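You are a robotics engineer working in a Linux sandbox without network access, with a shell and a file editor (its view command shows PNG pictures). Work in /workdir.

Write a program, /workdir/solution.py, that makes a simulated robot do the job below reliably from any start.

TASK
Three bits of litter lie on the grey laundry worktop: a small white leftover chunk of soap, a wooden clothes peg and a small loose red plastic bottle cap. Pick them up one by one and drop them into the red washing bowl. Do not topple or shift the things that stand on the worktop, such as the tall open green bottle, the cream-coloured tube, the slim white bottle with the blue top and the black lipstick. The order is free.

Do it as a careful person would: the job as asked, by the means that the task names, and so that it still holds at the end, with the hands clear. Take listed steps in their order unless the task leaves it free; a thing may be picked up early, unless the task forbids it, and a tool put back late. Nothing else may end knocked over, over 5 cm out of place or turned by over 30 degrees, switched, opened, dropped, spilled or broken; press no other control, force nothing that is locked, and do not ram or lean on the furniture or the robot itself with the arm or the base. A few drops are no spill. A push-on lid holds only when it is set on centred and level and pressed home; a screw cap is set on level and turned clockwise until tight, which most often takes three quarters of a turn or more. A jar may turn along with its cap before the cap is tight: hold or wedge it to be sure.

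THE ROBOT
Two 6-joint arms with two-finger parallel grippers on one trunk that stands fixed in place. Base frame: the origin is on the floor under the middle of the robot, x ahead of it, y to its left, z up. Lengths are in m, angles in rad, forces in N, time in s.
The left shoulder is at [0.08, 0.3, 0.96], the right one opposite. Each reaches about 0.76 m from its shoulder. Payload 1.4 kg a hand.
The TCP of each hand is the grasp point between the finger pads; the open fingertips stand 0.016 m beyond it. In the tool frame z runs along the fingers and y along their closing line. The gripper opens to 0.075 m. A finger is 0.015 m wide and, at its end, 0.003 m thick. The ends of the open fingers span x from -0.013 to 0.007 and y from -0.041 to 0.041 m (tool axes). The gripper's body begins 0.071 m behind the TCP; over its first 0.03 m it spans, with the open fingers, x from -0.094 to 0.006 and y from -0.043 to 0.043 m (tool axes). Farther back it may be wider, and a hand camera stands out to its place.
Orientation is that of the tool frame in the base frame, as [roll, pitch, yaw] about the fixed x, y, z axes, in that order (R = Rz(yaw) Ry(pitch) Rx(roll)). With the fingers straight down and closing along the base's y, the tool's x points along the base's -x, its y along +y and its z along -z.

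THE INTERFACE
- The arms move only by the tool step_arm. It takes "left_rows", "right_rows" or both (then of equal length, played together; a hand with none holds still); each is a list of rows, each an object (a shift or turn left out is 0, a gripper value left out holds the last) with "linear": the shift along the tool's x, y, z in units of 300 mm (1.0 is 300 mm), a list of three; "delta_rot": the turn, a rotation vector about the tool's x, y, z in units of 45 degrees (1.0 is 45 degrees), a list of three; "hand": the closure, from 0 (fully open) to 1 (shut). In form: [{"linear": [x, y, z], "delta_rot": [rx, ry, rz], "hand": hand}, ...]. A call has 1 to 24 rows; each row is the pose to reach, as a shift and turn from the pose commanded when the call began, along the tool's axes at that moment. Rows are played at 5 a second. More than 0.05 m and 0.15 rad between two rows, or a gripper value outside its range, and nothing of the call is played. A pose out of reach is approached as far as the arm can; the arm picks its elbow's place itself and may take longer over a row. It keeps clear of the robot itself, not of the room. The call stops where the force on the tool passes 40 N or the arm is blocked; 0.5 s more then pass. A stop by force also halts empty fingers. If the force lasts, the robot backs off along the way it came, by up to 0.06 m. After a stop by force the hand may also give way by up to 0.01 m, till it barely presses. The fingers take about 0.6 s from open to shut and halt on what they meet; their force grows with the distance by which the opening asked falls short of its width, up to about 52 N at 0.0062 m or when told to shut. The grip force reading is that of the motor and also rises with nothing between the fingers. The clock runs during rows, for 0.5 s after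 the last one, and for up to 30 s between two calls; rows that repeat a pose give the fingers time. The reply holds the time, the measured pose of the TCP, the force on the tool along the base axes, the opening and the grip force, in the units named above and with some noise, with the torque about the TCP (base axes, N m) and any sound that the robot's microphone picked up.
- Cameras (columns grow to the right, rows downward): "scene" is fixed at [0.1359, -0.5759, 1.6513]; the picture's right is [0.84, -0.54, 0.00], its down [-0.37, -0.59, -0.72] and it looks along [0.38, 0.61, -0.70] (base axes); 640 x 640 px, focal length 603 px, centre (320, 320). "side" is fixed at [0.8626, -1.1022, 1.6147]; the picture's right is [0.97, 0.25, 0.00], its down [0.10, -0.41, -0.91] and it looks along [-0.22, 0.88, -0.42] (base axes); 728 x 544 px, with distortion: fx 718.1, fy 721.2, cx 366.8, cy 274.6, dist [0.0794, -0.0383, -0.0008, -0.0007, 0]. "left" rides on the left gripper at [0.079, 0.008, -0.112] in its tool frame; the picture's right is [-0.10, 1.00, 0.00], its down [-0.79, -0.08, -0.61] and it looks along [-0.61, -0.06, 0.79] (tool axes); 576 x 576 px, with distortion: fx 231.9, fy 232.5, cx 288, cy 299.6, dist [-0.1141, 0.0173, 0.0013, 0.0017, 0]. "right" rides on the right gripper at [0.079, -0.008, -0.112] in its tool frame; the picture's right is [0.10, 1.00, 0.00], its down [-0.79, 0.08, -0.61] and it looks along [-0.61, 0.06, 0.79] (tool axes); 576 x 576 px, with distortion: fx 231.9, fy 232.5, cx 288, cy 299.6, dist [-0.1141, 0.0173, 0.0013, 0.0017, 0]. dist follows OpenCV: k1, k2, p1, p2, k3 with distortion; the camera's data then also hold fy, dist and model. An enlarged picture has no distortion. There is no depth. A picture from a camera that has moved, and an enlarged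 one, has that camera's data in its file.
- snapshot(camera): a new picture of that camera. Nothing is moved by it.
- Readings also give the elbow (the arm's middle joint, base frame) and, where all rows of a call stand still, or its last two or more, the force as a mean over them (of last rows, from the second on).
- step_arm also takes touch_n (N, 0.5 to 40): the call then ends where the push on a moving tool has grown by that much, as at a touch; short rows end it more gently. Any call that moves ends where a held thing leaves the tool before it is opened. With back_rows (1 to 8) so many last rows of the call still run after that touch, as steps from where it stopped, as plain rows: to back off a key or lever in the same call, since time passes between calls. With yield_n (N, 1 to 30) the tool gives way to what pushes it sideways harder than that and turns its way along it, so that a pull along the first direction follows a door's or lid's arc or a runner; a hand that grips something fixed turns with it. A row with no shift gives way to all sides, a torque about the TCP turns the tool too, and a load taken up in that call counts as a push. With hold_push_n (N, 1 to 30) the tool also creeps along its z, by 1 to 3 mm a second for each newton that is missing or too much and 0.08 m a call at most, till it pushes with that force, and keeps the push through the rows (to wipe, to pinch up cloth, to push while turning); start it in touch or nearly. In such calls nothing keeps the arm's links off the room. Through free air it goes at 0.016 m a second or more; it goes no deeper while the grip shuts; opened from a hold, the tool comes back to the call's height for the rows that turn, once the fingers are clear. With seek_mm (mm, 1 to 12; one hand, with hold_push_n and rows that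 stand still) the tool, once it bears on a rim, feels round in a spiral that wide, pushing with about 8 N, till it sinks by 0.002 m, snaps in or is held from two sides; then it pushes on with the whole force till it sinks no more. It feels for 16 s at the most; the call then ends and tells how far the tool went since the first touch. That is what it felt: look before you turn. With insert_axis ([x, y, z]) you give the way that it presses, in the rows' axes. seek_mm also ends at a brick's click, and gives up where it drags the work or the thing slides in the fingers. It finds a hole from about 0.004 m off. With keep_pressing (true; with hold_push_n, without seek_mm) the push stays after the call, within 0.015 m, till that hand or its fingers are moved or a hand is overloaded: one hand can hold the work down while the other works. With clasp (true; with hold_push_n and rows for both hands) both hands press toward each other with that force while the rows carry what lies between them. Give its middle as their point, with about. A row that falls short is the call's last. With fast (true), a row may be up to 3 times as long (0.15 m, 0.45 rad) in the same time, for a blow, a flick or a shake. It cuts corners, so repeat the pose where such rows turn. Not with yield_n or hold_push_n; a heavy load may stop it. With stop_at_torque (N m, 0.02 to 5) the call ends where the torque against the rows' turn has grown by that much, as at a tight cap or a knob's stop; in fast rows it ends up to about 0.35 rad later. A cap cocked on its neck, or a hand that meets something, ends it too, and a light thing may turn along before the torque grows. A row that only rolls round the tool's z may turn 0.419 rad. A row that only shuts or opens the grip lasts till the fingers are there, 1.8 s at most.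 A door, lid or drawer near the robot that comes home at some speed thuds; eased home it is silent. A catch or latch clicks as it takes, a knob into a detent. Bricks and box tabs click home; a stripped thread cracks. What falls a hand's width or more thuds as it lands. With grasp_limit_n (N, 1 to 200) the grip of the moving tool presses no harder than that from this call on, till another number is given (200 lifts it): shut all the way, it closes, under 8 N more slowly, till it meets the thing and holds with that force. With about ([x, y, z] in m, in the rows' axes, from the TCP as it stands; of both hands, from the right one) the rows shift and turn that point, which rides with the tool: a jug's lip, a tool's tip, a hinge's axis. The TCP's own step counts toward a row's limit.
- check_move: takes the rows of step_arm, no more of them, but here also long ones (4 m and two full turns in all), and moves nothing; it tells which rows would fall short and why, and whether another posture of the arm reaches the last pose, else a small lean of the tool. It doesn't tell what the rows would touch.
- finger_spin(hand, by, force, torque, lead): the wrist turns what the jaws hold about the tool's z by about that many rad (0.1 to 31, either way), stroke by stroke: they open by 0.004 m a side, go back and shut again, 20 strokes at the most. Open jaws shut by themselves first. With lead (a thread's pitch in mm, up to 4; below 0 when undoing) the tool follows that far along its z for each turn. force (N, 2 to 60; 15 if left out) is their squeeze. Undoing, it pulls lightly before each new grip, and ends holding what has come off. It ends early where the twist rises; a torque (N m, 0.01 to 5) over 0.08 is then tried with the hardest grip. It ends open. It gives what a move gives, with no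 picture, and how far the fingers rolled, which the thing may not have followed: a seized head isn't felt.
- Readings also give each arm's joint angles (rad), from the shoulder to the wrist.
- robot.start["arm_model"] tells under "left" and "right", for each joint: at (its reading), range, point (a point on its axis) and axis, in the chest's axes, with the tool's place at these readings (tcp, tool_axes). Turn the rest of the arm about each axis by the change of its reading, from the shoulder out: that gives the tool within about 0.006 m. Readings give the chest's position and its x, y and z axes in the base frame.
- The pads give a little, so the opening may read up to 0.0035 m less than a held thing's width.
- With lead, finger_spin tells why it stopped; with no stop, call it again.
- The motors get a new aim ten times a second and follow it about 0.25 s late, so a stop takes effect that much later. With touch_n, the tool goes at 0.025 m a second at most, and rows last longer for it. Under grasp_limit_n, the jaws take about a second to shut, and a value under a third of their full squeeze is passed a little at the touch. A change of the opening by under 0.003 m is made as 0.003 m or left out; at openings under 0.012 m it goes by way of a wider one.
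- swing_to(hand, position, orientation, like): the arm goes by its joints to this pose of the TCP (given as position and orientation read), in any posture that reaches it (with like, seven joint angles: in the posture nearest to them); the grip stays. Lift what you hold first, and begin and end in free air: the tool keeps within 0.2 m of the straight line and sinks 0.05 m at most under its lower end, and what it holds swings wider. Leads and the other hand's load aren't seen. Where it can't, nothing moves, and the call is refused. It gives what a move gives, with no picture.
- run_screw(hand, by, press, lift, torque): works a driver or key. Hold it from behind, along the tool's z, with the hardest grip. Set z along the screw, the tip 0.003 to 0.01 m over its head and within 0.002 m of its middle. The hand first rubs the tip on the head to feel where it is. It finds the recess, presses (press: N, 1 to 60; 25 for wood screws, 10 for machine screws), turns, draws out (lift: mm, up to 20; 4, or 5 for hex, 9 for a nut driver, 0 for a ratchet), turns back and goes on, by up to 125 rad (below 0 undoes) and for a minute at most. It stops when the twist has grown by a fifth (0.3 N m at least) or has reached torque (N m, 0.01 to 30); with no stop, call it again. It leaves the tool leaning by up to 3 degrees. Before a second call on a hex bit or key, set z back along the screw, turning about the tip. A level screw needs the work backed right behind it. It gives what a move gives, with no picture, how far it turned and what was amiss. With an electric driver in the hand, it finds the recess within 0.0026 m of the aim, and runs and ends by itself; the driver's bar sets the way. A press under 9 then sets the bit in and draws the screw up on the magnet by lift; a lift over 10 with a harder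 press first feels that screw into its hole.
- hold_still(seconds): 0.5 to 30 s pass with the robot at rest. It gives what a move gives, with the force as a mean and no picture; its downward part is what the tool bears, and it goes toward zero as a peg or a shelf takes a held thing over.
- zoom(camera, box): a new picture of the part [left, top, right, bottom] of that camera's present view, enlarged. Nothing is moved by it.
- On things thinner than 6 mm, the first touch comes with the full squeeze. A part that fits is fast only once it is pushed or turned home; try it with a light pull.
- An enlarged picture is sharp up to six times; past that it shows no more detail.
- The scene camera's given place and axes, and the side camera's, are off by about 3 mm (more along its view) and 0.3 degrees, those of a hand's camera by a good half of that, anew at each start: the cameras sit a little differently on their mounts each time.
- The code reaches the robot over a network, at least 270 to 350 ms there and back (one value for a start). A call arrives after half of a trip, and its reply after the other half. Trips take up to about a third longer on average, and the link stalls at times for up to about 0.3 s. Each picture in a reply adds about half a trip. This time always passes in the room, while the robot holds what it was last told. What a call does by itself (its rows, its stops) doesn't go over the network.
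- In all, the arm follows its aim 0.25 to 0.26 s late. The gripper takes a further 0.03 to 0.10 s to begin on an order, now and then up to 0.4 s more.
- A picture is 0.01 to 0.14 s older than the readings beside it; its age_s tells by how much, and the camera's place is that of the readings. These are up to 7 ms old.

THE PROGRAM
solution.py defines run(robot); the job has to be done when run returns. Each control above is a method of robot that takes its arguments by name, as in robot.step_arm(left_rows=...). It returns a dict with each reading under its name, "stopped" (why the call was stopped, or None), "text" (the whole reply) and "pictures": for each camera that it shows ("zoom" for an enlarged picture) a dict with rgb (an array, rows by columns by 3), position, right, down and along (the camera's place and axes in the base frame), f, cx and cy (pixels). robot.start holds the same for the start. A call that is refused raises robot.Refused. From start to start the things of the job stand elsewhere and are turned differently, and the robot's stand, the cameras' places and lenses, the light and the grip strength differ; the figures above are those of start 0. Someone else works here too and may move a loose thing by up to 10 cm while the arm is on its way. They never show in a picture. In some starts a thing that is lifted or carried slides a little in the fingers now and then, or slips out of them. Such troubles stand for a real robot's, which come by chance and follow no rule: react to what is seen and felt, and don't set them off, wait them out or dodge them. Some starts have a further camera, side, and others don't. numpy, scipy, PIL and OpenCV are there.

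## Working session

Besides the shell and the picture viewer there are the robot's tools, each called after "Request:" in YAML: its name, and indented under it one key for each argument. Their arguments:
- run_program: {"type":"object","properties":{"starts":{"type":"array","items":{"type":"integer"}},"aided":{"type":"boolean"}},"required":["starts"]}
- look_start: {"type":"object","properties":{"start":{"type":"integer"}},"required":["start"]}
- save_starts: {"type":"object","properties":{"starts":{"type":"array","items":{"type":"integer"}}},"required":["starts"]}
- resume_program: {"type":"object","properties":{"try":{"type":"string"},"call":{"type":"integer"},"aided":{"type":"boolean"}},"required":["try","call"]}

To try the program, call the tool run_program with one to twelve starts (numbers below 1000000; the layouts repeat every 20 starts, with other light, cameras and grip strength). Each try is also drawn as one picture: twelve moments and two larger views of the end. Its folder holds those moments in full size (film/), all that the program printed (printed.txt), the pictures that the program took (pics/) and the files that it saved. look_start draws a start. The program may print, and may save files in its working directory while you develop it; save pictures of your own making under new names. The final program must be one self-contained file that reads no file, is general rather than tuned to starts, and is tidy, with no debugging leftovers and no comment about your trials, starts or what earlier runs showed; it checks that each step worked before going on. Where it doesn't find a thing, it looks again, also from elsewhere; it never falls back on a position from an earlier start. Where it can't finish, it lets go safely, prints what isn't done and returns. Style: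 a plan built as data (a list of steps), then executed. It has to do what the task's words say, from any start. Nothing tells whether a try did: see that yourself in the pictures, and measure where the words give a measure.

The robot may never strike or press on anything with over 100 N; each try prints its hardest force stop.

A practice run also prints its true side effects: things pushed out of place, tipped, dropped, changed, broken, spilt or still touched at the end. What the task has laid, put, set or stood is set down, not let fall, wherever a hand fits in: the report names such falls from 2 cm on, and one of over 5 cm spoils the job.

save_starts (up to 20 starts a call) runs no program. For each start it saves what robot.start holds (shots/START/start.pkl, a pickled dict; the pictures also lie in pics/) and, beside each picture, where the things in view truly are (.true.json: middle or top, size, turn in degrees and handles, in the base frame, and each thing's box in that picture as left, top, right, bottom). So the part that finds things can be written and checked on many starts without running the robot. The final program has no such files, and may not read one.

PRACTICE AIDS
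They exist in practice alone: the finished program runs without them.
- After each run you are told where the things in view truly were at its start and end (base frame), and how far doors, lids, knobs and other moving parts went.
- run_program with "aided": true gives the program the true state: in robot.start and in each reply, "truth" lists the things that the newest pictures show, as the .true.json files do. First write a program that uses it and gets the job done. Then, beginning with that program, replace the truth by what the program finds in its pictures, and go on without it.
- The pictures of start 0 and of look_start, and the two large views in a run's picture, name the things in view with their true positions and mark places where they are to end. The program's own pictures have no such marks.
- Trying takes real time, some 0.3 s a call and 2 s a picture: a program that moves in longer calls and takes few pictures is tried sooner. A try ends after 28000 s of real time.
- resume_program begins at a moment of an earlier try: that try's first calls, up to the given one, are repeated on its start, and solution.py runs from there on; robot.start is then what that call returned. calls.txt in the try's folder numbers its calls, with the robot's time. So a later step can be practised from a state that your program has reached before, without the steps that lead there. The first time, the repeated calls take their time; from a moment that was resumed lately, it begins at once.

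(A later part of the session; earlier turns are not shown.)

```bash
cd /workdir; wc -l src/*; cat src/10_head.py src/20_things.py src/30_views.py
```

```text
   15 src/10_head.py
   44 src/20_things.py
  135 src/30_views.py
  196 src/40_chart.py
   88 src/50_kin.py
  159 src/60_arm.py
  222 src/70_plan.py
  325 src/80_job.py
 1184 total
"""Pick the soap, the clothes peg and the bottle cap off the worktop and drop them into the bowl.

The hands' readings are off by some degrees, so each hand picture is matched to the scene
camera's picture by the speckle of the worktop. That tells where the hand truly is, in the
same frame in which the things are found by their colours and outlines.
"""
from collections import namedtuple

import cv2
import numpy as np
from scipy import ndimage
from scipy.spatial.transform import Rotation

TOP = 0.91  # height of the worktop
UP = np.array([0.0, 0.0, 1.0])
# --------------------------------------------------------------------------- the things

def ring(radius, z, count=16):
    angles = np.arange(count) * 2 * np.pi / count
    return np.column_stack([radius * np.cos(angles), radius * np.sin(angles), np.full(count, z)])


def cone(low_radius, low, high_radius, high, count=16):
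    return np.vstack([ring(low_radius, low, count), ring(high_radius, high, count)])


def block(length, width, low, high, bevel=0.0):
    corners = [(length / 2 - bevel, width / 2), (length / 2, width / 2 - bevel)]
    return np.array([(i * x, j * y, z) for x, y in corners for i in (-1, 1) for j in (-1, 1) for z in (low, high)])


# A thing is sought as convex parts, each of one colour. Its length lies along its own x.
Kind = namedtuple("Kind", "parts length width height round sure")
Place = namedtuple("Place", "xy yaw score")

BOWL_FOOT = 0.083  # its radius
KINDS = {
    "bowl": Kind([("red", cone(BOWL_FOOT, 0.0, 0.116, 0.081, 32))], 0.232, 0.232, 0.081, True, 0.4),
    "green bottle": Kind([("green", np.vstack([cone(0.039, 0.0, 0.039, 0.16), ring(0.018, 0.235)])),
                          ("green", cone(0.04, 0.13, 0.015, 0.26))], 0.09, 0.09, 0.265, True, 0.25),
    "brush": Kind([("yellow", block(0.16, 0.055, 0.025, 0.06, 0.018))], 0.165, 0.065, 0.085, False, 0.25),
    "slim bottle": Kind([("blue", cone(0.013, 0.125, 0.013, 0.151)), ("label", cone(0.016, 0.0, 0.014, 0.12))],
                        0.04, 0.04, 0.153, True, 0.25),
    "tube": Kind([("cream", np.vstack([ring(0.016, 0.025), block(0.046, 0.003, 0.17, 0.175)]))],
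                 0.048, 0.048, 0.175, False, 0.2),
    "lipstick": Kind([("black", cone(0.0105, 0.0, 0.0105, 0.07))], 0.022, 0.022, 0.072, True, 0.25),
    "cap": Kind([("red", cone(0.018, 0.0, 0.017, 0.028))], 0.036, 0.036, 0.028, True, 0.45),
    "peg": Kind([("wood", block(0.072, 0.011, 0.0, 0.009))], 0.072, 0.012, 0.010, False, 0.35),
    "soap": Kind([("white", block(0.060, 0.038, 0.004, 0.016, 0.005))], 0.062, 0.040, 0.017, False, 0.4),
}
# The heaviest goes first, so that it can't knock the others out. Each has the colour that shows it in the bowl.
LITTER = {"soap": "pale", "cap": "scarlet", "peg": "wood"}
STANDING = {"green bottle", "slim bottle", "tube", "lipstick"}


def placed(points, xy, yaw):
    """Points of a thing's own frame in the base frame."""
    cos, sin = np.cos(yaw), np.sin(yaw)
    return points @ np.array([[cos, sin, 0], [-sin, cos, 0], [0, 0, 1]]) + [xy[0], xy[1], TOP]
# --------------------------------------------------------------------------- pictures

def plane(low, high, step):
    """A grid of points on the worktop's plane; rows run along x, columns along y."""
    x, y = np.meshgrid(np.arange(low[0], high[0], step), np.arange(low[1], high[1], step), indexing="ij")
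    return np.stack([x, y, np.full_like(x, TOP)], -1)


def blur(image, sigma):
    return cv2.GaussianBlur(image, (0, 0), sigma)


def ramp(value, zero, one):
    return np.clip((value - zero) / (one - zero), 0, 1)


class View:
    """A picture with its camera."""

    def __init__(self, picture):
        self.rgb = np.ascontiguousarray(picture["rgb"], np.float32)
        self.grey = self.rgb.mean(-1)
        self.position = np.array(picture["position"], float)
        axes = np.column_stack([picture[name] for name in ("right", "down", "along")])
        self.axes = Rotation.from_matrix(axes).as_matrix()
        self.focal = np.array([picture["f"], picture.get("fy", picture["f"])])
        self.centre = np.array([picture["cx"], picture["cy"]]) - 0.5
        self.lens = np.array(picture.get("dist", np.zeros(5)), float)

    def project(self, points):
        local = (points - self.position) @ self.axes
        depth = np.maximum(local[..., 2], 1e-6)
        x, y = local[..., 0] / depth, local[..., 1] / depth
        r2 = x * x + y * y
        k1, k2, p1, p2, k3 = self.lens
        gain = 1 + r2 * (k1 + r2 * (k2 + r2 * k3))
        flat = np.stack([x * gain + 2 * p1 * x * y + p2 * (r2 + 2 * x * x),
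                         y * gain + 2 * p2 * x * y + p1 * (r2 + 2 * y * y)], -1)
        return np.where((r2 < 4)[..., None], flat * self.focal + self.centre, -1e4)

    def sample(self, image, grid):
        """The image's values at a grid of points, and which of the points lie in the picture."""
        pixels = self.project(grid).astype(np.float32)
        inside = np.all((pixels > 0) & (pixels < np.array(image.shape[1::-1]) - 1), axis=-1)
        return cv2.remap(image, pixels, None, cv2.INTER_LINEAR, borderMode=cv2.BORDER_REPLICATE), inside


def find_edge(view):
    """The x of the worktop's front edge: the hindmost straight step in brightness or tint."""
    grid = plane((0.38, -0.35), (0.62, 0.35), 0.002)
    colour, inside = view.sample(np.log(view.rgb + 8), grid)
    layers = np.dstack([colour.mean(-1), 3 * (colour[..., 0] - colour[..., 2])])
    steps = (layers[4:] - layers[:-4]) * (inside[4:] & inside[:-4])[..., None]
    strength = np.abs(np.median(steps, axis=1)).sum(-1)
    peaks = (strength == ndimage.maximum_filter1d(strength, 7)) & (strength >= 0.6 * strength.max())
    return float(grid[2:-2, 0, 0][peaks][-1])


def speckle(view, grid):
    """The worktop's fine pattern as this view shows it on the grid, evened out in contrast."""
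    grey, inside = view.sample(view.grey, grid)
    band = blur(grey, 0.8) - blur(grey, 3.0)
    return band / np.sqrt(blur(band * band, 4) + 0.3) * inside, inside


def match_patches(view, reference, edge, reach, step):
    """Spots of the worktop in the view, how far off each lies in the reference, and how alike they are."""
    half, slack = 12, int(reach / step) + 1
    wide = half + slack
    span = 2.0 * (view.position[2] - TOP) + 0.05
    low = np.maximum(view.position[:2] - span, (edge, -0.5))
    high = np.minimum(view.position[:2] + span, (edge + 0.35, 0.5))
    grid = plane(low - slack * step, np.maximum(high, low + step) + slack * step, step)
    (own, usable), (theirs, _) = speckle(view, grid), speckle(reference, grid)
    usable &= np.linalg.norm(grid[..., :2] - view.position[:2], axis=-1) < span
    usable = cv2.erode(usable.astype(np.uint8), np.ones((2 * half + 1,) * 2))
    spots, shifts, scores = [], [], []
    for i in range(wide, own.shape[0] - wide, half):
        for j in range(wide, own.shape[1] - wide, half):
            if not usable[i, j]:
                continue
            score = cv2.matchTemplate(theirs[i - wide:i + wide + 1, j - wide:j + wide + 1],
                                      own[i - half:i + half + 1, j - half:j + half + 1], cv2.TM_CCOEFF_NORMED)
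            _, best, _, (b, a) = cv2.minMaxLoc(score)
            if best > 0.35 and 0 < a < 2 * slack and 0 < b < 2 * slack:
                before, after = score[[a - 1, a], [b, b - 1]], score[[a + 1, a], [b, b + 1]]
                peak = [a, b] + 0.5 * (before - after) / (before + after - 2 * best - 1e-6)
                spots.append(grid[i, j])
                shifts.append((peak - slack) * step)
                scores.append(best)
    return np.array(spots), np.array(shifts), np.array(scores)


def pose_change(rays, shifts, scores, doubt, tolerance):
    """The camera's turn and shift that explain most patch shifts, and the patches that agree."""
    slide = np.concatenate([np.tile(np.eye(2), (len(rays), 1, 1)), -rays[:, :2, None] / rays[:, 2:, None]], -1)
    effect = np.concatenate([slide @ np.cross(np.eye(3), rays[:, None]).transpose(0, 2, 1), slide], -1)
    prior = np.diag((0.5 * tolerance / np.repeat(doubt, 3)) ** 2)

    def solve(picks):
        a = effect[picks].reshape(len(picks), -1, 6).transpose(0, 2, 1)
        changes = np.linalg.solve(a @ a.transpose(0, 2, 1) + prior, a @ shifts[picks].reshape(len(picks), -1, 1))[..., 0]
        return changes, np.linalg.norm(np.einsum("nij,mj->mni", effect, changes) - shifts, axis=-1) < tolerance

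    weights = (scores - 0.3) ** 2
    changes, agree = solve(np.random.default_rng(0).choice(len(rays), (3000, 3), p=weights / weights.sum()))
    best = np.argmax(agree @ weights)
    change, agree = changes[best], agree[best]
    for _ in range(3):
        if agree.any():
            (change,), (agree,) = solve(np.flatnonzero(agree)[None])
    return change, agree


def register(view, reference, edge, doubt):
    """Correct the view's camera so that its worktop lies on the reference's; False if they don't match.

    doubt is how far the camera may be off, as an angle and a length.
    """
    given = view.position, view.axes
    height = view.position[2] - TOP
    step = np.clip(height / 150, 0.001, 0.0022)
    first = 2 * doubt[1] + 3.3 * doubt[0] * height
    for reach, tolerance in ((first, 2.0), (0.004 + 0.12 * first, 1.0), (0.004, 0.7)):
        spots, shifts, scores = match_patches(view, reference, edge, reach, step)
        if len(spots) < 10:
            break
        change, agree = pose_change(spots - view.position, shifts, scores, doubt, tolerance * step)
        view.axes = Rotation.from_rotvec(change[:3]).as_matrix() @ view.axes
        view.position = view.position + change[3:]
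    else:
        if agree.sum() >= 10 and np.sum(scores[agree] > 0.6) >= 8:
            return True
    view.position, view.axes = given
    return False
```

```bash
cd /workdir; cat src/40_chart.py src/50_kin.py
```

```text
# --------------------------------------------------------------------------- finding the things

CELL = 0.002
CHART_LOW = np.array([0.36, -0.80])
CHART_GRID = plane(CHART_LOW, (1.26, 0.80), CELL)
DEPTH = 0.56  # of the worktop, from its front edge to near the wall


class Chart:
    """A view laid flat on the worktop's plane, as one map for each colour."""

    def __init__(self, view, edge, robot_balls):
        self.eye = view.position
        self.hidden = np.zeros(CHART_GRID.shape[:2], np.uint8)
        rgb, inside = view.sample(view.rgb, CHART_GRID)
        for centre, radius in zip(*robot_balls):
            if centre[2] - radius < self.eye[2]:
                self.hide(centre + radius * BALL)
        offset = CHART_GRID - self.eye
        distance = np.linalg.norm(offset, axis=-1)
        grain = distance ** 2 / np.abs(offset[..., 2]) / view.focal[0]  # length of a pixel on the plane
        self.hidden[~inside | (grain > 0.015)] = 1
        self.unseen = self.hidden.copy()
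        self.trust = np.clip(0.004 / grain, 0, 1).astype(np.float32)
        self.colours = self.sort_colours(rgb, edge)

    def sort_colours(self, rgb, edge):
        """How much each cell is of each colour (0 to 1), measured against the grey worktop."""
        x, y = CHART_GRID[..., 0], CHART_GRID[..., 1]
        worktop = (x > edge) & (x < edge + DEPTH)
        open_top = worktop & (self.hidden == 0) & (np.abs(y) < 0.45)
        log = np.log(blur(rgb, 0.6) + 8)
        tints = np.dstack([log[..., 0] - log[..., 1], log[..., 1] - log[..., 2]])
        usual = tints[open_top] if open_top.any() else np.zeros((1, 2))
        grey_tint = np.median(usual[np.abs(usual).sum(-1) <= max(0.5, np.abs(usual).sum(-1).min())], axis=0)
        redder, yellower = np.moveaxis(tints - grey_tint.astype(np.float32), -1, 0)
        grey = blur(rgb.mean(-1), 0.6)
        plain = worktop & (self.hidden == 0) & (np.hypot(redder, yellower) < 0.15)
        level = self.local_level(grey, plain)
        even = cv2.morphologyEx(grey, cv2.MORPH_OPEN, np.ones((4, 4)))
        pale = ramp(np.hypot(redder, yellower), 0.3, 0.2) * ramp(even / level, 0.55, 0.75)
        white = pale * ramp((even - level) / np.clip(0.7 * (255 - level), 10, 0.3 * level + 10), 0.1, 0.8)
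        blue = ramp(-redder, 0.1, 0.25) * ramp(-yellower, 0.1, 0.25)
        red = ramp(redder, 0.15, 0.5) * ramp(redder - yellower, 0.05, 0.25)
        bowl_red = (redder - yellower)[worktop & (self.hidden == 0) & (red > 0.9)]
        return {
            "red": red,
            "scarlet": ramp(redder - yellower - (np.median(bowl_red) if bowl_red.size else 1.0), 0.2, 0.4),
            "wood": ramp(yellower, 0.08, 0.3) * ramp(redder / np.maximum(yellower, 0.05), 0.25, 0.45)
            * ramp(redder / np.maximum(yellower, 0.05), 1.5, 1.1),
            "yellow": ramp(yellower, 0.3, 0.6) * ramp(redder / np.maximum(yellower, 0.05), 0.45, 0.3) * (redder > 0),
            "green": ramp(-redder, 0.15, 0.35) * ramp(yellower, 0.0, 0.15),
            "cream": ramp(yellower - redder, 0.025, 0.08) * ramp(redder, -0.45, -0.3) * (yellower > 0),
            "black": ramp(grey / level, 0.65, 0.4) * ramp(np.hypot(redder, yellower), 0.4, 0.25),
            "blue": blue,
            "pale": pale,
            "white": white,
            "label": np.maximum(blue, white),
        }

    @staticmethod
    def local_level(grey, plain):
        """The worktop's own brightness around each cell."""
        small, weight = grey[::4, ::4], plain[::4, ::4].astype(np.float32)
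        overall = np.median(small[weight > 0]) if weight.any() else 128.0
        level = (blur(small * weight, 8) + 1e-3 * overall) / (blur(weight, 8) + 1e-3)
        for _ in range(3):
            kept = weight / (1 + ((small - level) / (0.1 * level + 1)) ** 4)
            level = (blur(small * kept, 4) + 0.01 * level) / (blur(kept, 4) + 0.01)
        return cv2.resize(level.astype(np.float32), grey.shape[::-1]) + 1

    def cells(self, points):
        """Where the camera sees points against the plane, as (column, row) of the chart."""
        drop = np.maximum(self.eye[2] - points[..., 2:], 0.02 * (self.eye[2] - TOP))
        flat = self.eye[:2] + (points[..., :2] - self.eye[:2]) * (self.eye[2] - TOP) / drop
        return ((flat - CHART_LOW) / CELL)[..., ::-1].astype(np.float32)

    def hide(self, points, margin=0):
        """Mark what a convex body covers as not seen."""
        hull = cv2.convexHull(self.cells(points)).round().astype(np.int32)
        cv2.fillConvexPoly(self.hidden, hull, 1)
        if margin:
            cv2.polylines(self.hidden, [hull], True, 1, 2 * margin)

    def compare(self, colour, points):
        """For a convex body: its outline's contrast in that colour, and the weight of this evidence."""
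        hull = cv2.convexHull(self.cells(points))[:, 0]
        low = np.maximum(hull.min(0).astype(int) - 7, 0)
        high = np.minimum(hull.max(0).astype(int) + 8, self.hidden.shape[::-1])
        if np.any(high - low < 3):
            return 0.0, 0.0
        window = np.s_[low[1]:high[1], low[0]:high[0]]
        body = np.zeros((high - low)[::-1], np.uint8)
        cv2.fillConvexPoly(body, ((hull - low) * 16).round().astype(np.int32), 255, cv2.LINE_AA, 4)
        around = cv2.dilate(body, RIM) - body
        seen, amount = self.hidden[window] == 0, self.colours[colour][window]
        inner, outer = body * seen / 255, around * seen / 255
        contrast = np.sum(inner * amount) / (inner.sum() + 3) - np.sum(outer * amount) / (outer.sum() + 3)
        share = np.sum(inner * self.trust[window]) / (cv2.contourArea(hull) + 0.6 * cv2.arcLength(hull, True))
        return contrast, share


RIM = cv2.getStructuringElement(cv2.MORPH_ELLIPSE, (11, 11))
BALL = np.vstack([ring(np.sqrt(1 - z * z), z, 10) for z in (-0.9, -0.5, 0.0, 0.5, 0.9)])


def match(kind, charts, xy, yaw):
    """How well the charts show a thing of this kind at this place, up to about 1."""
    scores = []
    for colour, points in kind.parts:
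        contrast, weight = np.transpose([chart.compare(colour, placed(points, xy, yaw)) for chart in charts])
        scores.append(contrast @ weight / (weight.sum() + 0.2))
    return np.mean(scores)


def fit(kind, charts, xy):
    """The best place for a thing near xy."""
    yaws = [0.0] if kind.round else np.arange(8) * np.pi / 8
    score, yaw = max((match(kind, charts, xy, yaw), yaw) for yaw in yaws)
    state = np.array([xy[0], xy[1], yaw])
    for step in (0.032, 0.016, 0.008, 0.004, 0.002, 0.001)[0 if kind.width > 0.1 else 2:]:
        for _ in range(6):
            before, cos, sin = score, np.cos(state[2]), np.sin(state[2])
            moves = np.array([[cos, sin, 0], [-sin, cos, 0], [0, 0, 30]])[:2 if kind.round else 3]
            for move in np.vstack([moves, -moves]) * step:
                tried = match(kind, charts, (state + move)[:2], (state + move)[2])
                if tried > score:
                    score, state = tried, state + move
            if score == before:
                break
    return Place(state[:2], state[2], score)


def candidates(name, charts, edge, before=None):
    """The spots where the thing's colours gather at the right heights; near its place before, if it has one."""
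    kind = KINDS[name]
    far = (edge + 0.32, 0.5) if name in LITTER else (edge + DEPTH - 0.1, 0.66)
    grid = plane((edge - 0.005, -0.56), far, 2 * CELL)
    size = max(kind.width / 4, 0.004) / (2 * CELL)
    total = 0.0
    for colour, points in kind.parts:
        amount = weight = 0.0
        for chart in charts:
            seen = (chart.hidden == 0) * chart.trust
            layers = np.dstack([chart.colours[colour] * seen, seen]).astype(np.float32)
            for z in np.linspace(points[:, 2].min(), points[:, 2].max(), 11)[1::2]:
                level = cv2.remap(layers, chart.cells(grid + z * UP), None, cv2.INTER_LINEAR)
                amount, weight = amount + level[..., 0], weight + level[..., 1]
        total = total + (blur(amount, size) / (blur(weight, size) + 1)
                         - 0.7 * blur(amount, 4 * size) / (blur(weight, 4 * size) + 1))
    if before:
        total = total * (np.linalg.norm(grid[..., :2] - before.xy, axis=-1) < 0.13)
    peaks = (total == ndimage.maximum_filter(total, 13)) & (total > max(0.05, 0.2 * total.max()))
    spots = grid[peaks][np.argsort(-total[peaks]), :2]
    return [before.xy, *spots[:2]] if before else spots[:8]


def find_things(charts, edge, names, known):
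    """The things that the charts show for sure. Each is hidden from the search for the next.

    Where a place is known from before, it takes nearly as good a sight to believe in another.
    """
    found = {}
    for chart in charts:
        chart.hidden = chart.unseen.copy()
    for name in (name for name in KINDS if name in names):
        kind, before = KINDS[name], known.get(name)
        places = [fit(kind, charts, xy) for xy in candidates(name, charts, edge, before)]
        places = [place for place in places if place.score >= kind.sure
                  and not any(overlap(name, place, *other) for other in found.items())
                  and (not before or place.score > 0.7 * before.score or apart(place, before) < 0.01)]
        if places:
            found[name] = max(places, key=lambda place: place.score)
        place = found.get(name, before)
        if place:
            body = np.vstack([points for _, points in kind.parts])
            for chart in charts:
                chart.hide(placed(np.vstack([body, body * [0.7, 0.7, 0]]), place.xy, place.yaw), margin=2)
    return found


def apart(place, other):
    return np.linalg.norm(place.xy - other.xy)


def overlap(name, place, other_name, other):
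    """Whether two things would have to stand in each other."""
    return apart(place, other) < 0.35 * (KINDS[name].width + KINDS[other_name].width)


def area_in_bowl(chart, bowl, colour):
    """How much of the bowl's mouth shows this colour, in square metres."""
    mouth = np.zeros_like(chart.unseen)
    cv2.fillConvexPoly(mouth, chart.cells(placed(ring(0.1, KINDS["bowl"].height, 32), bowl.xy, 0)).astype(np.int32), 1)
    patches = cv2.morphologyEx(chart.colours[colour].astype(np.float32), cv2.MORPH_OPEN, np.ones((2, 2)))
    return np.sum(patches * (mouth > chart.unseen)) * CELL ** 2
# --------------------------------------------------------------------------- the arm's geometry

BASES = {"left": np.array([0.06, 0.3, 0.96]), "right": np.array([0.06, -0.3, 0.96])}
SHOULDER, UPPER_ARM, FOREARM, WRIST_LINK = 0.02, 0.264, 0.2523, 0.074
WRIST_TO_TCP = np.array([0.044, 0.0, 0.1663])
FULL_GAP = 0.075
# The joints: swing, shoulder, elbow (0 is straight), wrist pitch, wrist side, roll.
JOINT_LOW = np.array([-2.0, -1.0, 0.28, -1.2, -1.4, -1.97])
JOINT_HIGH = np.array([2.0, 1.9, 2.6, 1.72, 1.4, 1.97])


def dot(a, b):
    return np.sum(a * b, axis=-1)


def swing_axes(swing):
    cos, sin, zero = np.cos(swing), np.sin(swing), np.zeros_like(swing)
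    return np.stack([cos, sin, zero], -1), np.stack([-sin, cos, zero], -1)


def chain(base, joints):
    """Shoulder, elbow, knuckle and wrist points, the wrist motor's direction and the tool's axes."""
    out, across = swing_axes(joints[..., 0])
    pitch = np.cumsum(joints[..., 1:4], axis=-1)[..., None]
    upper, fore, link = np.moveaxis(np.sin(pitch) * out[..., None, :] + np.cos(pitch) * UP, -2, 0)
    shoulder = base + SHOULDER * out
    elbow = shoulder + UPPER_ARM * upper
    knuckle = elbow + FOREARM * fore
    back = np.cross(across, link)
    z = np.cos(joints[..., 4:5]) * link + np.sin(joints[..., 4:5]) * across
    x = np.cos(joints[..., 5:6]) * back + np.sin(joints[..., 5:6]) * np.cross(z, back)
    return shoulder, elbow, knuckle, knuckle + WRIST_LINK * link, -back, np.stack([x, np.cross(z, x), z], -1)


def forward(base, joints):
    """The TCP and the tool's axes (as columns) at these joint angles."""
    *_, wrist, _, axes = chain(base, joints)
    return wrist + axes @ WRIST_TO_TCP, axes


def inverse(base, tcp, axes):
    """Elbow-up joint angles for a pose; out of reach, the elbow comes out straight."""
    wrist = tcp - axes @ WRIST_TO_TCP - base
    swing = np.arctan2(wrist[..., 1], wrist[..., 0])
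    out, across = swing_axes(swing)
    x, z = axes[..., 0], axes[..., 2]
    pitch = np.arctan2(dot(z, out), z[..., 2]) % (2 * np.pi)
    link = np.sin(pitch)[..., None] * out + np.cos(pitch)[..., None] * UP
    back = np.cross(across, link)
    knuckle = wrist - WRIST_LINK * link - SHOULDER * out
    cosine = (dot(knuckle, knuckle) - UPPER_ARM ** 2 - FOREARM ** 2) / (2 * UPPER_ARM * FOREARM)
    bend = np.arccos(np.clip(cosine, -1, 1))
    lift = (np.arctan2(dot(knuckle, out), knuckle[..., 2])
            - np.arctan2(FOREARM * np.sin(bend), UPPER_ARM + FOREARM * np.cos(bend)))
    return np.stack([swing, lift, bend, pitch - lift - bend, np.arcsin(np.clip(dot(z, across), -1, 1)),
                     np.arctan2(dot(x, np.cross(z, back)), dot(x, back))], -1)


def tool_axes(heading, lean, bank=0.0):
    """Fingers down, then leant forward along the heading and banked sideways."""
    angles = np.stack(np.broadcast_arrays(heading, bank, -np.asarray(lean)), -1).astype(float)
    turn = Rotation.from_euler("ZXY", angles.reshape(-1, 3)).as_matrix()
    return (turn * [-1, 1, -1]).reshape(angles.shape[:-1] + (3, 3))


# Balls that cover the hand, as x, y, z and radius in the tool frame; a finger's y counts from its pad.
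FINGER_BALLS = np.array([(-0.003, 0.002, 0.008, 0.008), (-0.005, 0.003, -0.007, 0.011), (-0.005, 0.007, -0.026, 0.013),
                         (-0.021, 0.005, -0.030, 0.012), (-0.008, 0.013, -0.054, 0.018),
                         (-0.035, 0.012, -0.056, 0.018), (-0.06, 0.014, -0.064, 0.017), (-0.082, 0.014, -0.067, 0.015)])
PALM_BALLS = np.array([(x, y, -0.086, 0.023) for x in (-0.011, -0.044, -0.077) for y in (-0.027, 0.027)]
                      + [(-0.044, 0.0, z, 0.035) for z in (-0.115, -0.145, -0.175)])
CAMERA_BALLS = np.array([(x, 0.0, -0.123, 0.012) for x in (0.005, 0.025, 0.045, 0.065)]
                        + [(0.086, y, -0.121, 0.017) for y in (-0.009, 0.009)])
FINGERS = 2 * len(FINGER_BALLS)
FINGERTIP = np.array([(-0.01, 0.0, 0.016), (0.007, 0.0, 0.016)])  # its two corners


def body_balls(base, joints, gap):
    """Centres and radii of balls that cover the whole arm; the fingers' come first."""
    shoulder, elbow, knuckle, wrist, motor, axes = chain(base, joints)
    finger = FINGER_BALLS + [0, gap / 2, 0, 0]
    hand = np.vstack([finger, finger * [1, -1, 1, 1], PALM_BALLS, CAMERA_BALLS])
    centres = wrist[..., None, :] + (hand[:, :3] + WRIST_TO_TCP) @ np.swapaxes(axes, -1, -2)
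    links = [wrist + 0.06 * motor, (wrist + knuckle) / 2 + 0.015 * motor]
    links += [knuckle + share * (elbow - knuckle) for share in np.linspace(0, 1, 7)]
    links += [elbow + share * (shoulder - elbow) for share in (0.2, 0.4, 0.6, 0.8)]
    radii = np.concatenate([hand[:, 3], np.full(len(links), 0.045)])
    return np.concatenate([centres, np.stack(links, -2)], -2), radii
```

```bash
cd /workdir; cat src/60_arm.py src/70_plan.py
```

```text
# --------------------------------------------------------------------------- moving an arm

ROW_RATE = 5  # rows a second


class Setback(Exception):
    """A step did not work; the robot should draw back and look again."""


def turn_between(a, b):
    """The rotation vector, in the base frame, that takes axes a to axes b."""
    return Rotation.from_matrix(b @ np.swapaxes(a, -1, -2)).as_rotvec()


def turned(axes, turn):
    return Rotation.from_rotvec(turn).as_matrix() @ axes


class Arm:
    """One arm: its readings, the pose last commanded, and how far the readings are off the truth.

    Poses and joint angles are the true ones unless they are called readings.
    """

    def __init__(self, robot, side):
        self.robot, self.side, self.base = robot, side, BASES[side]
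        self.read(robot.start)
        self.aim = self.reading
        camera = View(robot.start["pictures"][side])
        tcp, axes = self.reading
        self.mount = axes.T @ (camera.position - tcp), axes.T @ camera.axes
        self.error = np.zeros(7)  # a shift of the wrist, then offsets of the swing and the three wrist joints
        self.doubt = np.diag([0.015] * 3 + [0.02, 0.06, 0.04, 0.04]) ** 2

    def read(self, reply):
        axes = Rotation.from_euler("xyz", reply[self.side + "_orientation"]).as_matrix()
        self.reading = np.array(reply[self.side + "_position"]), axes
        self.gap = reply[self.side + "_finger_gap"]

    def solve(self, tcp, axes):
        return inverse(self.base, tcp, axes)

    def reading_at(self, joints):
        """The pose that the arm reads at these joint angles."""
        tcp, axes = forward(self.base, joints - np.insert(self.error[3:], 1, [0, 0]))
        return tcp - self.error[:3], axes

    def joints_with(self, error):
        """The joint angles that give the present reading, given the error."""
        tcp, axes = self.reading
        return self.solve(tcp + error[:3], axes) + np.insert(error[3:], 1, [0, 0])

    @property
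    def joints(self):
        return self.joints_with(self.error)

    @property
    def pose(self):
        return forward(self.base, self.joints)

    def slack(self, joints):
        """How far each joint is from its ends, both as it stands and as it reads."""
        both = np.stack([joints, self.solve(*self.reading_at(joints))])
        return np.minimum(both - JOINT_LOW, JOINT_HIGH - both).min(0)

    def view(self):
        """A picture of the hand's camera, placed where the hand is believed to be."""
        view = View(self.robot.snapshot(camera=self.side)["pictures"][self.side])
        self.reading = self.tool_of(view)
        tcp, axes = self.pose
        view.position, view.axes = tcp + axes @ self.mount[0], axes @ self.mount[1]
        return view

    def tool_of(self, view):
        axes = view.axes @ self.mount[1].T
        return view.position - axes @ self.mount[0], axes

    def learn(self, view):
        """Update the error estimate (a Kalman filter) from a view whose camera has been corrected."""
        seen_tcp, seen_axes = self.tool_of(view)

        def miss(error):
            tcp, axes = forward(self.base, self.joints_with(error))
            return np.concatenate([seen_tcp - tcp, turn_between(axes, seen_axes)])

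        self.doubt = self.doubt + np.diag([0.0025] * 3 + [0.006] * 4) ** 2
        noise = np.diag([0.0005] * 3 + [0.003] * 3) ** 2
        before = self.error
        for _ in range(2):
            slope = np.column_stack([miss(self.error) - miss(self.error + nudge) for nudge in np.eye(7) * 1e-5]) / 1e-5
            gain = self.doubt @ slope.T @ np.linalg.inv(slope @ self.doubt @ slope.T + noise)
            self.error = before + gain @ (miss(self.error) + slope @ (self.error - before))
        self.doubt = (np.eye(7) - gain @ slope) @ self.doubt

    def play(self, tcps, axes, opening=None, **options):
        """Command a run of poses, given as they would read."""
        for first in range(0, len(tcps), 24):
            part = np.s_[first:first + 24]
            origin, frame = self.aim
            rows = [{"linear": ((tcp - origin) @ frame / 0.3).tolist(),
                     "delta_rot": (turn_between(frame, goal) @ frame / (np.pi / 4)).tolist()}
                    for tcp, goal in zip(tcps[part], axes[part])]
            if opening is not None:
                for row in rows:
                    row["hand"] = float(np.clip(1 - opening / FULL_GAP, 0, 1))
            try:
                reply = self.robot.step_arm(**{self.side + "_rows": rows}, **options)
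            except self.robot.Refused as refusal:
                raise Setback(f"a move was refused: {refusal}")
            self.read(reply)
            self.aim = tcps[part][-1], axes[part][-1]
            if reply["stopped"] or "out of reach" in reply["text"]:
                self.aim = self.reading
            if reply["stopped"]:
                raise Setback(reply["stopped"])

    def follow(self, path, speed=0.15, keep_lag=False, opening=None):
        """Go along a path of joint angles, starting and ending gently.

        A nearly straight arm sways away from its readings unless it is moved slowly. The soft
        joints also lag behind the command: with keep_lag the present lag is allowed for all along,
        which lands a short move more exactly.
        """
        tcps, axes = self.reading_at(path)
        read = self.solve(tcps, axes)
        change, elbow = np.abs(np.diff(read, axis=0)), np.maximum(np.minimum(read[:-1, 2], read[1:, 2]), 0.25)
        seconds = np.max([np.linalg.norm(np.diff(tcps, axis=0), axis=1) / speed,
                          np.linalg.norm(turn_between(axes[:-1], axes[1:]), axis=1) / (3.5 * speed),
                          2.5 * (change[:, 2] / elbow + 0.7 * change[:, 3] + 0.4 * change[:, 4]) / elbow], axis=0)
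        times = np.concatenate([[0], np.cumsum(seconds + 1e-9)])
        shares = np.linspace(0, 1, int(np.ceil(1.25 * ROW_RATE * times[-1])) + 3)[1:]
        eased = (shares + (3 - 2 * shares) * shares ** 2) / 2
        joints = np.column_stack([np.interp(eased * times[-1], times, column) for column in path.T])
        lead, twist = self.aim[0] - tcps[0], turn_between(axes[0], self.aim[1])
        kept = np.ones_like(shares) if keep_lag else 1 - shares
        tcps, axes = self.reading_at(joints)
        self.play(tcps + np.outer(kept, lead), turned(axes, np.outer(kept, twist)), opening)

    def line(self, tcp, axes):
        """The path of a straight move from here to a pose."""
        start, frame = self.pose
        shares = np.linspace(0, 1, 9)[:, None]
        return self.solve(start + shares * (tcp - start), turned(frame, shares * turn_between(frame, axes)))

    def shift(self, tcp, axes, speed=0.06, opening=None):
        """A short straight move."""
        self.follow(self.line(tcp, axes), speed, keep_lag=True, opening=opening)

    def settle(self, tcp, axes, tolerance, tries=3):
        """Correct for the joints' friction; returns what is left of the way to the pose."""
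        for _ in range(tries):
            miss = tcp - self.pose[0]
            if np.all(np.abs(miss) <= tolerance) or np.linalg.norm(miss) > 0.02:
                break
            self.shift(tcp, axes)
        return tcp - self.pose[0]

    def set_fingers(self, opening, **options):
        self.play([self.aim[0]] * 2, [self.aim[1]] * 2, opening, **options)
# --------------------------------------------------------------------------- choosing poses and paths

Grasp = namedtuple("Grasp", "cost name arm tcp axes opening")
HOVER = 0.085  # how far back along the fingers an approach begins
LIFT = 0.045
OUT_OF_REACH = 100  # the cost of a pick by an arm that does not reach the bowl


def box_distance(a, b):
    """The signed distance from a corner's inside, given the distances from its two faces."""
    return np.hypot(np.maximum(a, 0), np.maximum(b, 0)) + np.minimum(np.maximum(a, b), 0)


def distances(name, place, points):
    """How far points are from a thing. The bowl counts as solid, so nothing can hook into it."""
    kind = KINDS[name]
    dx, dy, z = points[..., 0] - place.xy[0], points[..., 1] - place.xy[1], points[..., 2] - TOP
    if name == "bowl":
        beside = 0.93 * (np.hypot(dx, dy) - np.interp(z, [0, kind.height], [BOWL_FOOT, kind.width / 2]))
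    elif kind.length == kind.width:
        beside = np.hypot(dx, dy) - kind.width / 2
    else:
        along = np.abs(dx * np.cos(place.yaw) + dy * np.sin(place.yaw)) - kind.length / 2
        across = np.abs(dy * np.cos(place.yaw) - dx * np.sin(place.yaw)) - kind.width / 2
        beside = box_distance(along, across)
    return box_distance(beside, z - kind.height)


class Room:
    """What is known of the worktop, for telling how much room an arm has."""

    def __init__(self, edge, things, without=None):
        self.edge = edge
        self.things = {name: place for name, place in things.items() if name != without}

    def spare(self, centres, radii, on_worktop=False):
        """The least room that a set of balls has beyond the safety margins; below 0 is too near."""
        over = box_distance(self.edge - 0.015 - centres[..., 0], centres[..., 2] - TOP) - radii
        spare = 2 * (over[..., FINGERS:].min(-1) - 0.004) if on_worktop else over.min(-1) - 0.004
        for name, place in self.things.items():
            margin = 0.002 if name in LITTER else 0.01
            spare = np.minimum(spare, (distances(name, place, centres) - radii).min(-1) - margin)
        return spare

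    def around(self, arm, joints, gap, load=None, on_worktop=False):
        """The spare room of an arm at these joint angles; load holds the balls of what it carries."""
        spare = self.spare(*body_balls(arm.base, joints, gap), on_worktop)
        if load is not None:
            spare = np.minimum(spare, self.spare(carried(load, *forward(arm.base, joints)), load[:, 3]))
        return spare


def load_balls(name, place, tcp, axes):
    """Balls that cover a thing held from this pose, in the tool frame; the first is at its middle."""
    kind = KINDS[name]
    radius = 0.6 * kind.height + 0.002
    x, y = max(kind.length / 2 - 0.8 * radius, 0), max(kind.width / 2 - 0.8 * radius, 0)
    points = np.array([(i * x, j * y, kind.height / 2) for i in (0, -1, 1) for j in (0, -1, 1)])
    return np.column_stack([(placed(points, place.xy, place.yaw) - tcp) @ axes, np.full(len(points), radius)])


def carried(load, tcp, axes):
    """Where a load's balls are with the hand at this pose."""
    return tcp[..., None, :] + load[:, :3] @ np.swapaxes(axes, -1, -2)


def crowding(spare):
    """The cost of having little room."""
    return 6 * np.exp(-np.clip(spare, -0.03, 1) / 0.008)


def straining(arm, joints, beyond=np.inf):
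    """The cost of a stretched arm and of joints near their ends; past an end, beyond is added."""
    slack = arm.slack(joints)
    cost = np.exp(-np.maximum(slack, 0) / 0.08).sum(-1) + (np.maximum(0.5 - slack[..., 2], 0) / 0.3) ** 2
    return np.where(slack.min(-1) < 0, cost + beyond, cost)


def combinations(*ranges):
    return [values.ravel() for values in np.meshgrid(*ranges)]


def grasp_pose(name, place, heading, lean, bank, slide, opening):
    """The pose with the fingertips just over the worktop and the thing between the pads."""
    kind = KINDS[name]
    axes = tool_axes(heading, lean, bank)
    sink = np.max(-axes[..., 2, :] @ FINGERTIP.T, axis=-1) + np.abs(axes[..., 2, 1]) * (opening / 2 + 0.002)
    height = sink + 0.1 * (kind.height - 0.01)
    contact = axes[..., 2] * ((0.55 * kind.height - height) / axes[..., 2, 2])[..., None]
    tcp = -contact - slide[..., None] * swing_axes(heading)[0] + [*place.xy, 0]
    tcp[..., 2] = TOP + height
    return tcp, axes


def find_grasp(arm, room, name, place, like=None):
    """The arm's best way to take a thing, or None; with like, one turned about as these axes are."""
    kind = KINDS[name]
    quarters = np.arange(0, 4, 1 / 9) if kind.round else np.arange(0, 4, 1 if kind.length < 0.065 else 2)
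    skews = [0] if kind.round else np.arange(-30, 31, 5) if kind.width < 0.02 else np.arange(-15, 16, 5)
    quarter, skew, lean, bank, slide = combinations(
        quarters, np.radians(skews), np.radians(np.arange(-16, 57, 4)), np.radians(np.arange(-15, 16, 3)),
        [0] if kind.round else [0, 0.006, 0.012, 0.018])
    endwise = (quarter % 2 == 1) & (not kind.round)
    width, depth = np.where(endwise, kind.length, kind.width), np.where(endwise, kind.width, kind.length)
    span = width / np.cos(skew) + 0.025 * np.abs(np.tan(skew))
    opening = np.minimum(span + 0.026, FULL_GAP)
    tcp, axes = grasp_pose(name, place, place.yaw + quarter * np.pi / 2 + skew, lean, bank, slide, opening)
    cost = ((skew / 0.17) ** 2 + (bank / 0.09) ** 2 + ((lean - 0.35) / 0.45) ** 2 + 1.5 * endwise
            + (slide / depth / 0.2) ** 2 + 1.5 * straining(arm, arm.solve(tcp, axes))
            + 0.7 * straining(arm, arm.solve(tcp - HOVER * axes[..., 2], axes)))
    if like is not None:
        cost += np.minimum((3 - np.sum(axes * like, axis=(1, 2))) / 0.2 ** 2, 3)
    usable = np.flatnonzero(np.isfinite(cost) & (opening - span > 0.009) & (slide < 0.31 * depth))
    usable = usable[np.argsort(cost[usable])]
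    usable = np.concatenate([usable[:600], usable[600::1 + len(usable) // 2500]])
    spare = np.full(len(cost), -1.0)
    for gap in np.unique(opening[usable]):
        part = usable[opening[usable] == gap]
        spare[part] = np.min([room.around(arm, arm.solve(tcp[part] - back * HOVER * axes[part, :, 2], axes[part]), gap,
                                          on_worktop=True) + 0.005 * back for back in (0, 0.3, 0.65, 1)], axis=0)
    cost = np.where(spare > 0, cost + crowding(spare), np.inf)
    best = cost.argmin()
    return Grasp(cost[best], name, arm, tcp[best], axes[best], opening[best]) if np.isfinite(cost[best]) else None


def find_lift(arm, room):
    """The path up from the worktop: as straight up as the arm's reach and the things around allow."""
    tcp, axes = arm.pose
    across = swing_axes(arm.joints[0])[1]
    options = []
    for back, lean in zip(*combinations([0, 0.3, 0.6, 1], [0, 0.06, 0.12, 0.18])):
        way = LIFT * ((1 - back) * UP + back * axes[:, 2] / axes[2, 2])
        path = arm.line(tcp + way, turned(axes, -lean * across))
        overhang = ramp(tcp[0] + way[0] - room.edge, 0.05, 0.0)
        cost = crowding(room.around(arm, path[2:], arm.gap, on_worktop=True).min()) + straining(arm, path[-1], 10)
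        options.append((cost + (0.3 + 3 * overhang) * back + (lean / 0.2) ** 2, path))
    return min(options, key=lambda option: option[0])[1]


def find_drop(arm, room, load, opening):
    """The cost and the joint angles of the best pose for letting a load fall into the bowl, or None."""
    bowl = room.things["bowl"].xy
    bearing = np.arctan2(*(bowl - arm.base[:2])[::-1])
    short, aside, height, lean, turn = combinations(
        [0.0, 0.015, 0.03, 0.04, 0.05, 0.06, 0.07], [-0.025, 0, 0.025], np.arange(0.1, 0.17, 0.005),
        np.radians(np.arange(32, 97, 4)), [-0.3, 0, 0.3])
    out, across = swing_axes(bearing)
    axes = tool_axes(bearing + turn, lean)
    tcp = [*bowl, TOP] - np.outer(short, out) + np.outer(aside, across) + np.outer(height, UP) - axes @ load[0, :3]
    joints = arm.solve(tcp, axes)
    spread = np.linalg.norm(carried(load, tcp, axes)[..., :2] - bowl, axis=-1).max(-1)
    cost = ((np.hypot(short, aside) / 0.04) ** 2 + ((height - 0.08) / 0.05) ** 2 + (turn / 0.4) ** 2
            + (lean / 1.5) ** 2 + straining(arm, joints))
    usable = np.flatnonzero(np.isfinite(cost) & (np.hypot(short, aside) <= 0.0701) & (spread < 0.102))
    spare = room.around(arm, joints[usable], opening, load)
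    cost = np.where(spare > 0, cost[usable] + crowding(spare), np.inf)
    return (cost.min(), joints[usable[cost.argmin()]]) if np.isfinite(cost).any() else None


def find_pick(arm, room, name, place):
    """The cost of taking a thing and dropping it with this arm, and the grasp; None if it can't be taken."""
    grasp = find_grasp(arm, room, name, place)
    if grasp is None:
        return None
    drop = find_drop(arm, room, load_balls(name, place, grasp.tcp, grasp.axes), grasp.opening)
    return grasp.cost + (0.7 * drop[0] if drop else OUT_OF_REACH), grasp


def find_spot(grasp, taker, room, place):
    """The pose for setting a thing down where the other arm can take it on to the bowl, or None."""
    name, arm = grasp.name, grasp.arm
    x, y, turn = combinations(room.edge + np.array([0.035, 0.05, 0.07, 0.09]), np.arange(-0.1, 0.101, 0.025),
                              np.radians(np.arange(-60, 61, 10)))
    spots = np.column_stack([x, y, np.full_like(x, TOP)])
    turns = Rotation.from_rotvec(np.outer(turn, UP))
    tcp, axes = spots + turns.apply(grasp.tcp - [*place.xy, TOP]), turns.as_matrix() @ grasp.axes
    joints = arm.solve(tcp, axes)
    spare = np.min([distances(*thing, spots) - KINDS[name].length for thing in room.things.items()]
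                   + [room.around(arm, joints, grasp.opening, on_worktop=True)], axis=0)
    cost = np.where(spare > 0, straining(arm, joints) + crowding(spare), np.inf)
    cost += 40 * np.linalg.norm(spots - taker.base, axis=-1) + 2 * ramp(x - room.edge, 0.06, 0.03)
    best = np.argsort(cost)[:min(np.isfinite(cost).sum(), 16)]
    picks = [find_pick(taker, room, name, Place(spots[i, :2], place.yaw + turn[i], 1.0)) for i in best]
    options = [(cost[i] + pick[0], i) for i, pick in zip(best, picks) if pick and pick[0] < OUT_OF_REACH]
    return (tcp[min(options)[1]], axes[min(options)[1]]) if options else None


def find_route(arm, room, goal, gap, load=None):
    """A smooth path of joint angles to the goal and whether it has room to spare.

    Bends are tried at random and the best are kept and varied. A load is kept over the worktop.
    """
    start = arm.joints
    shares = np.linspace(0, 1, 31)
    straight = start + np.outer(shares, goal - start)
    waves = np.sin(np.pi * np.outer(shares, [1, 2, 3]))
    ends = room.around(arm, straight[[0, -1]], gap, load) - 0.002
    least = np.minimum(np.minimum(ends[0] + 0.1 * shares, ends[1] + 0.1 * shares[::-1]), 0)
    front = min(room.edge + 0.06, *forward(arm.base, straight[[0, -1]])[0][:, 0])

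    def judge(bends):
        paths = np.clip(straight + waves @ bends, np.minimum(JOINT_LOW, start), np.maximum(JOINT_HIGH, start))
        spare = room.around(arm, paths, gap, load)
        tcps, _ = forward(arm.base, paths)
        cost = (np.linalg.norm(np.diff(paths, axis=1), axis=-1).sum(-1)
                + 4 * np.linalg.norm(np.diff(tcps, axis=1), axis=-1).sum(-1)
                + (crowding(spare - 0.012) + 0.5 * straining(arm, paths, 10)).mean(-1)
                + 20 * np.maximum(least - spare, 0).max(-1) + 30 * np.maximum(0.86 - tcps[..., 2], 0).max(-1))
        if load is not None:
            cost += 60 * np.maximum(front - tcps[..., 0], 0).max(-1)
        clear = np.all(spare >= least, axis=-1)
        return paths, cost + 5 * ~clear, clear

    rng = np.random.default_rng(0)
    best, scatter = np.zeros((1, 3, 6)), np.ones((3, 6)) * [[0.25], [0.12], [0.06]]
    for _ in range(9):
        bends = np.concatenate([best, best.mean(0)[None], best.mean(0) + scatter * rng.normal(size=(90, 3, 6))])
        paths, cost, clear = judge(bends)
        order = np.argsort(cost)
        best = bends[order[:10]]
        scatter = 0.5 * scatter + 0.4 * best.std(0)
    return paths[order[0]], clear[order[0]]
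```

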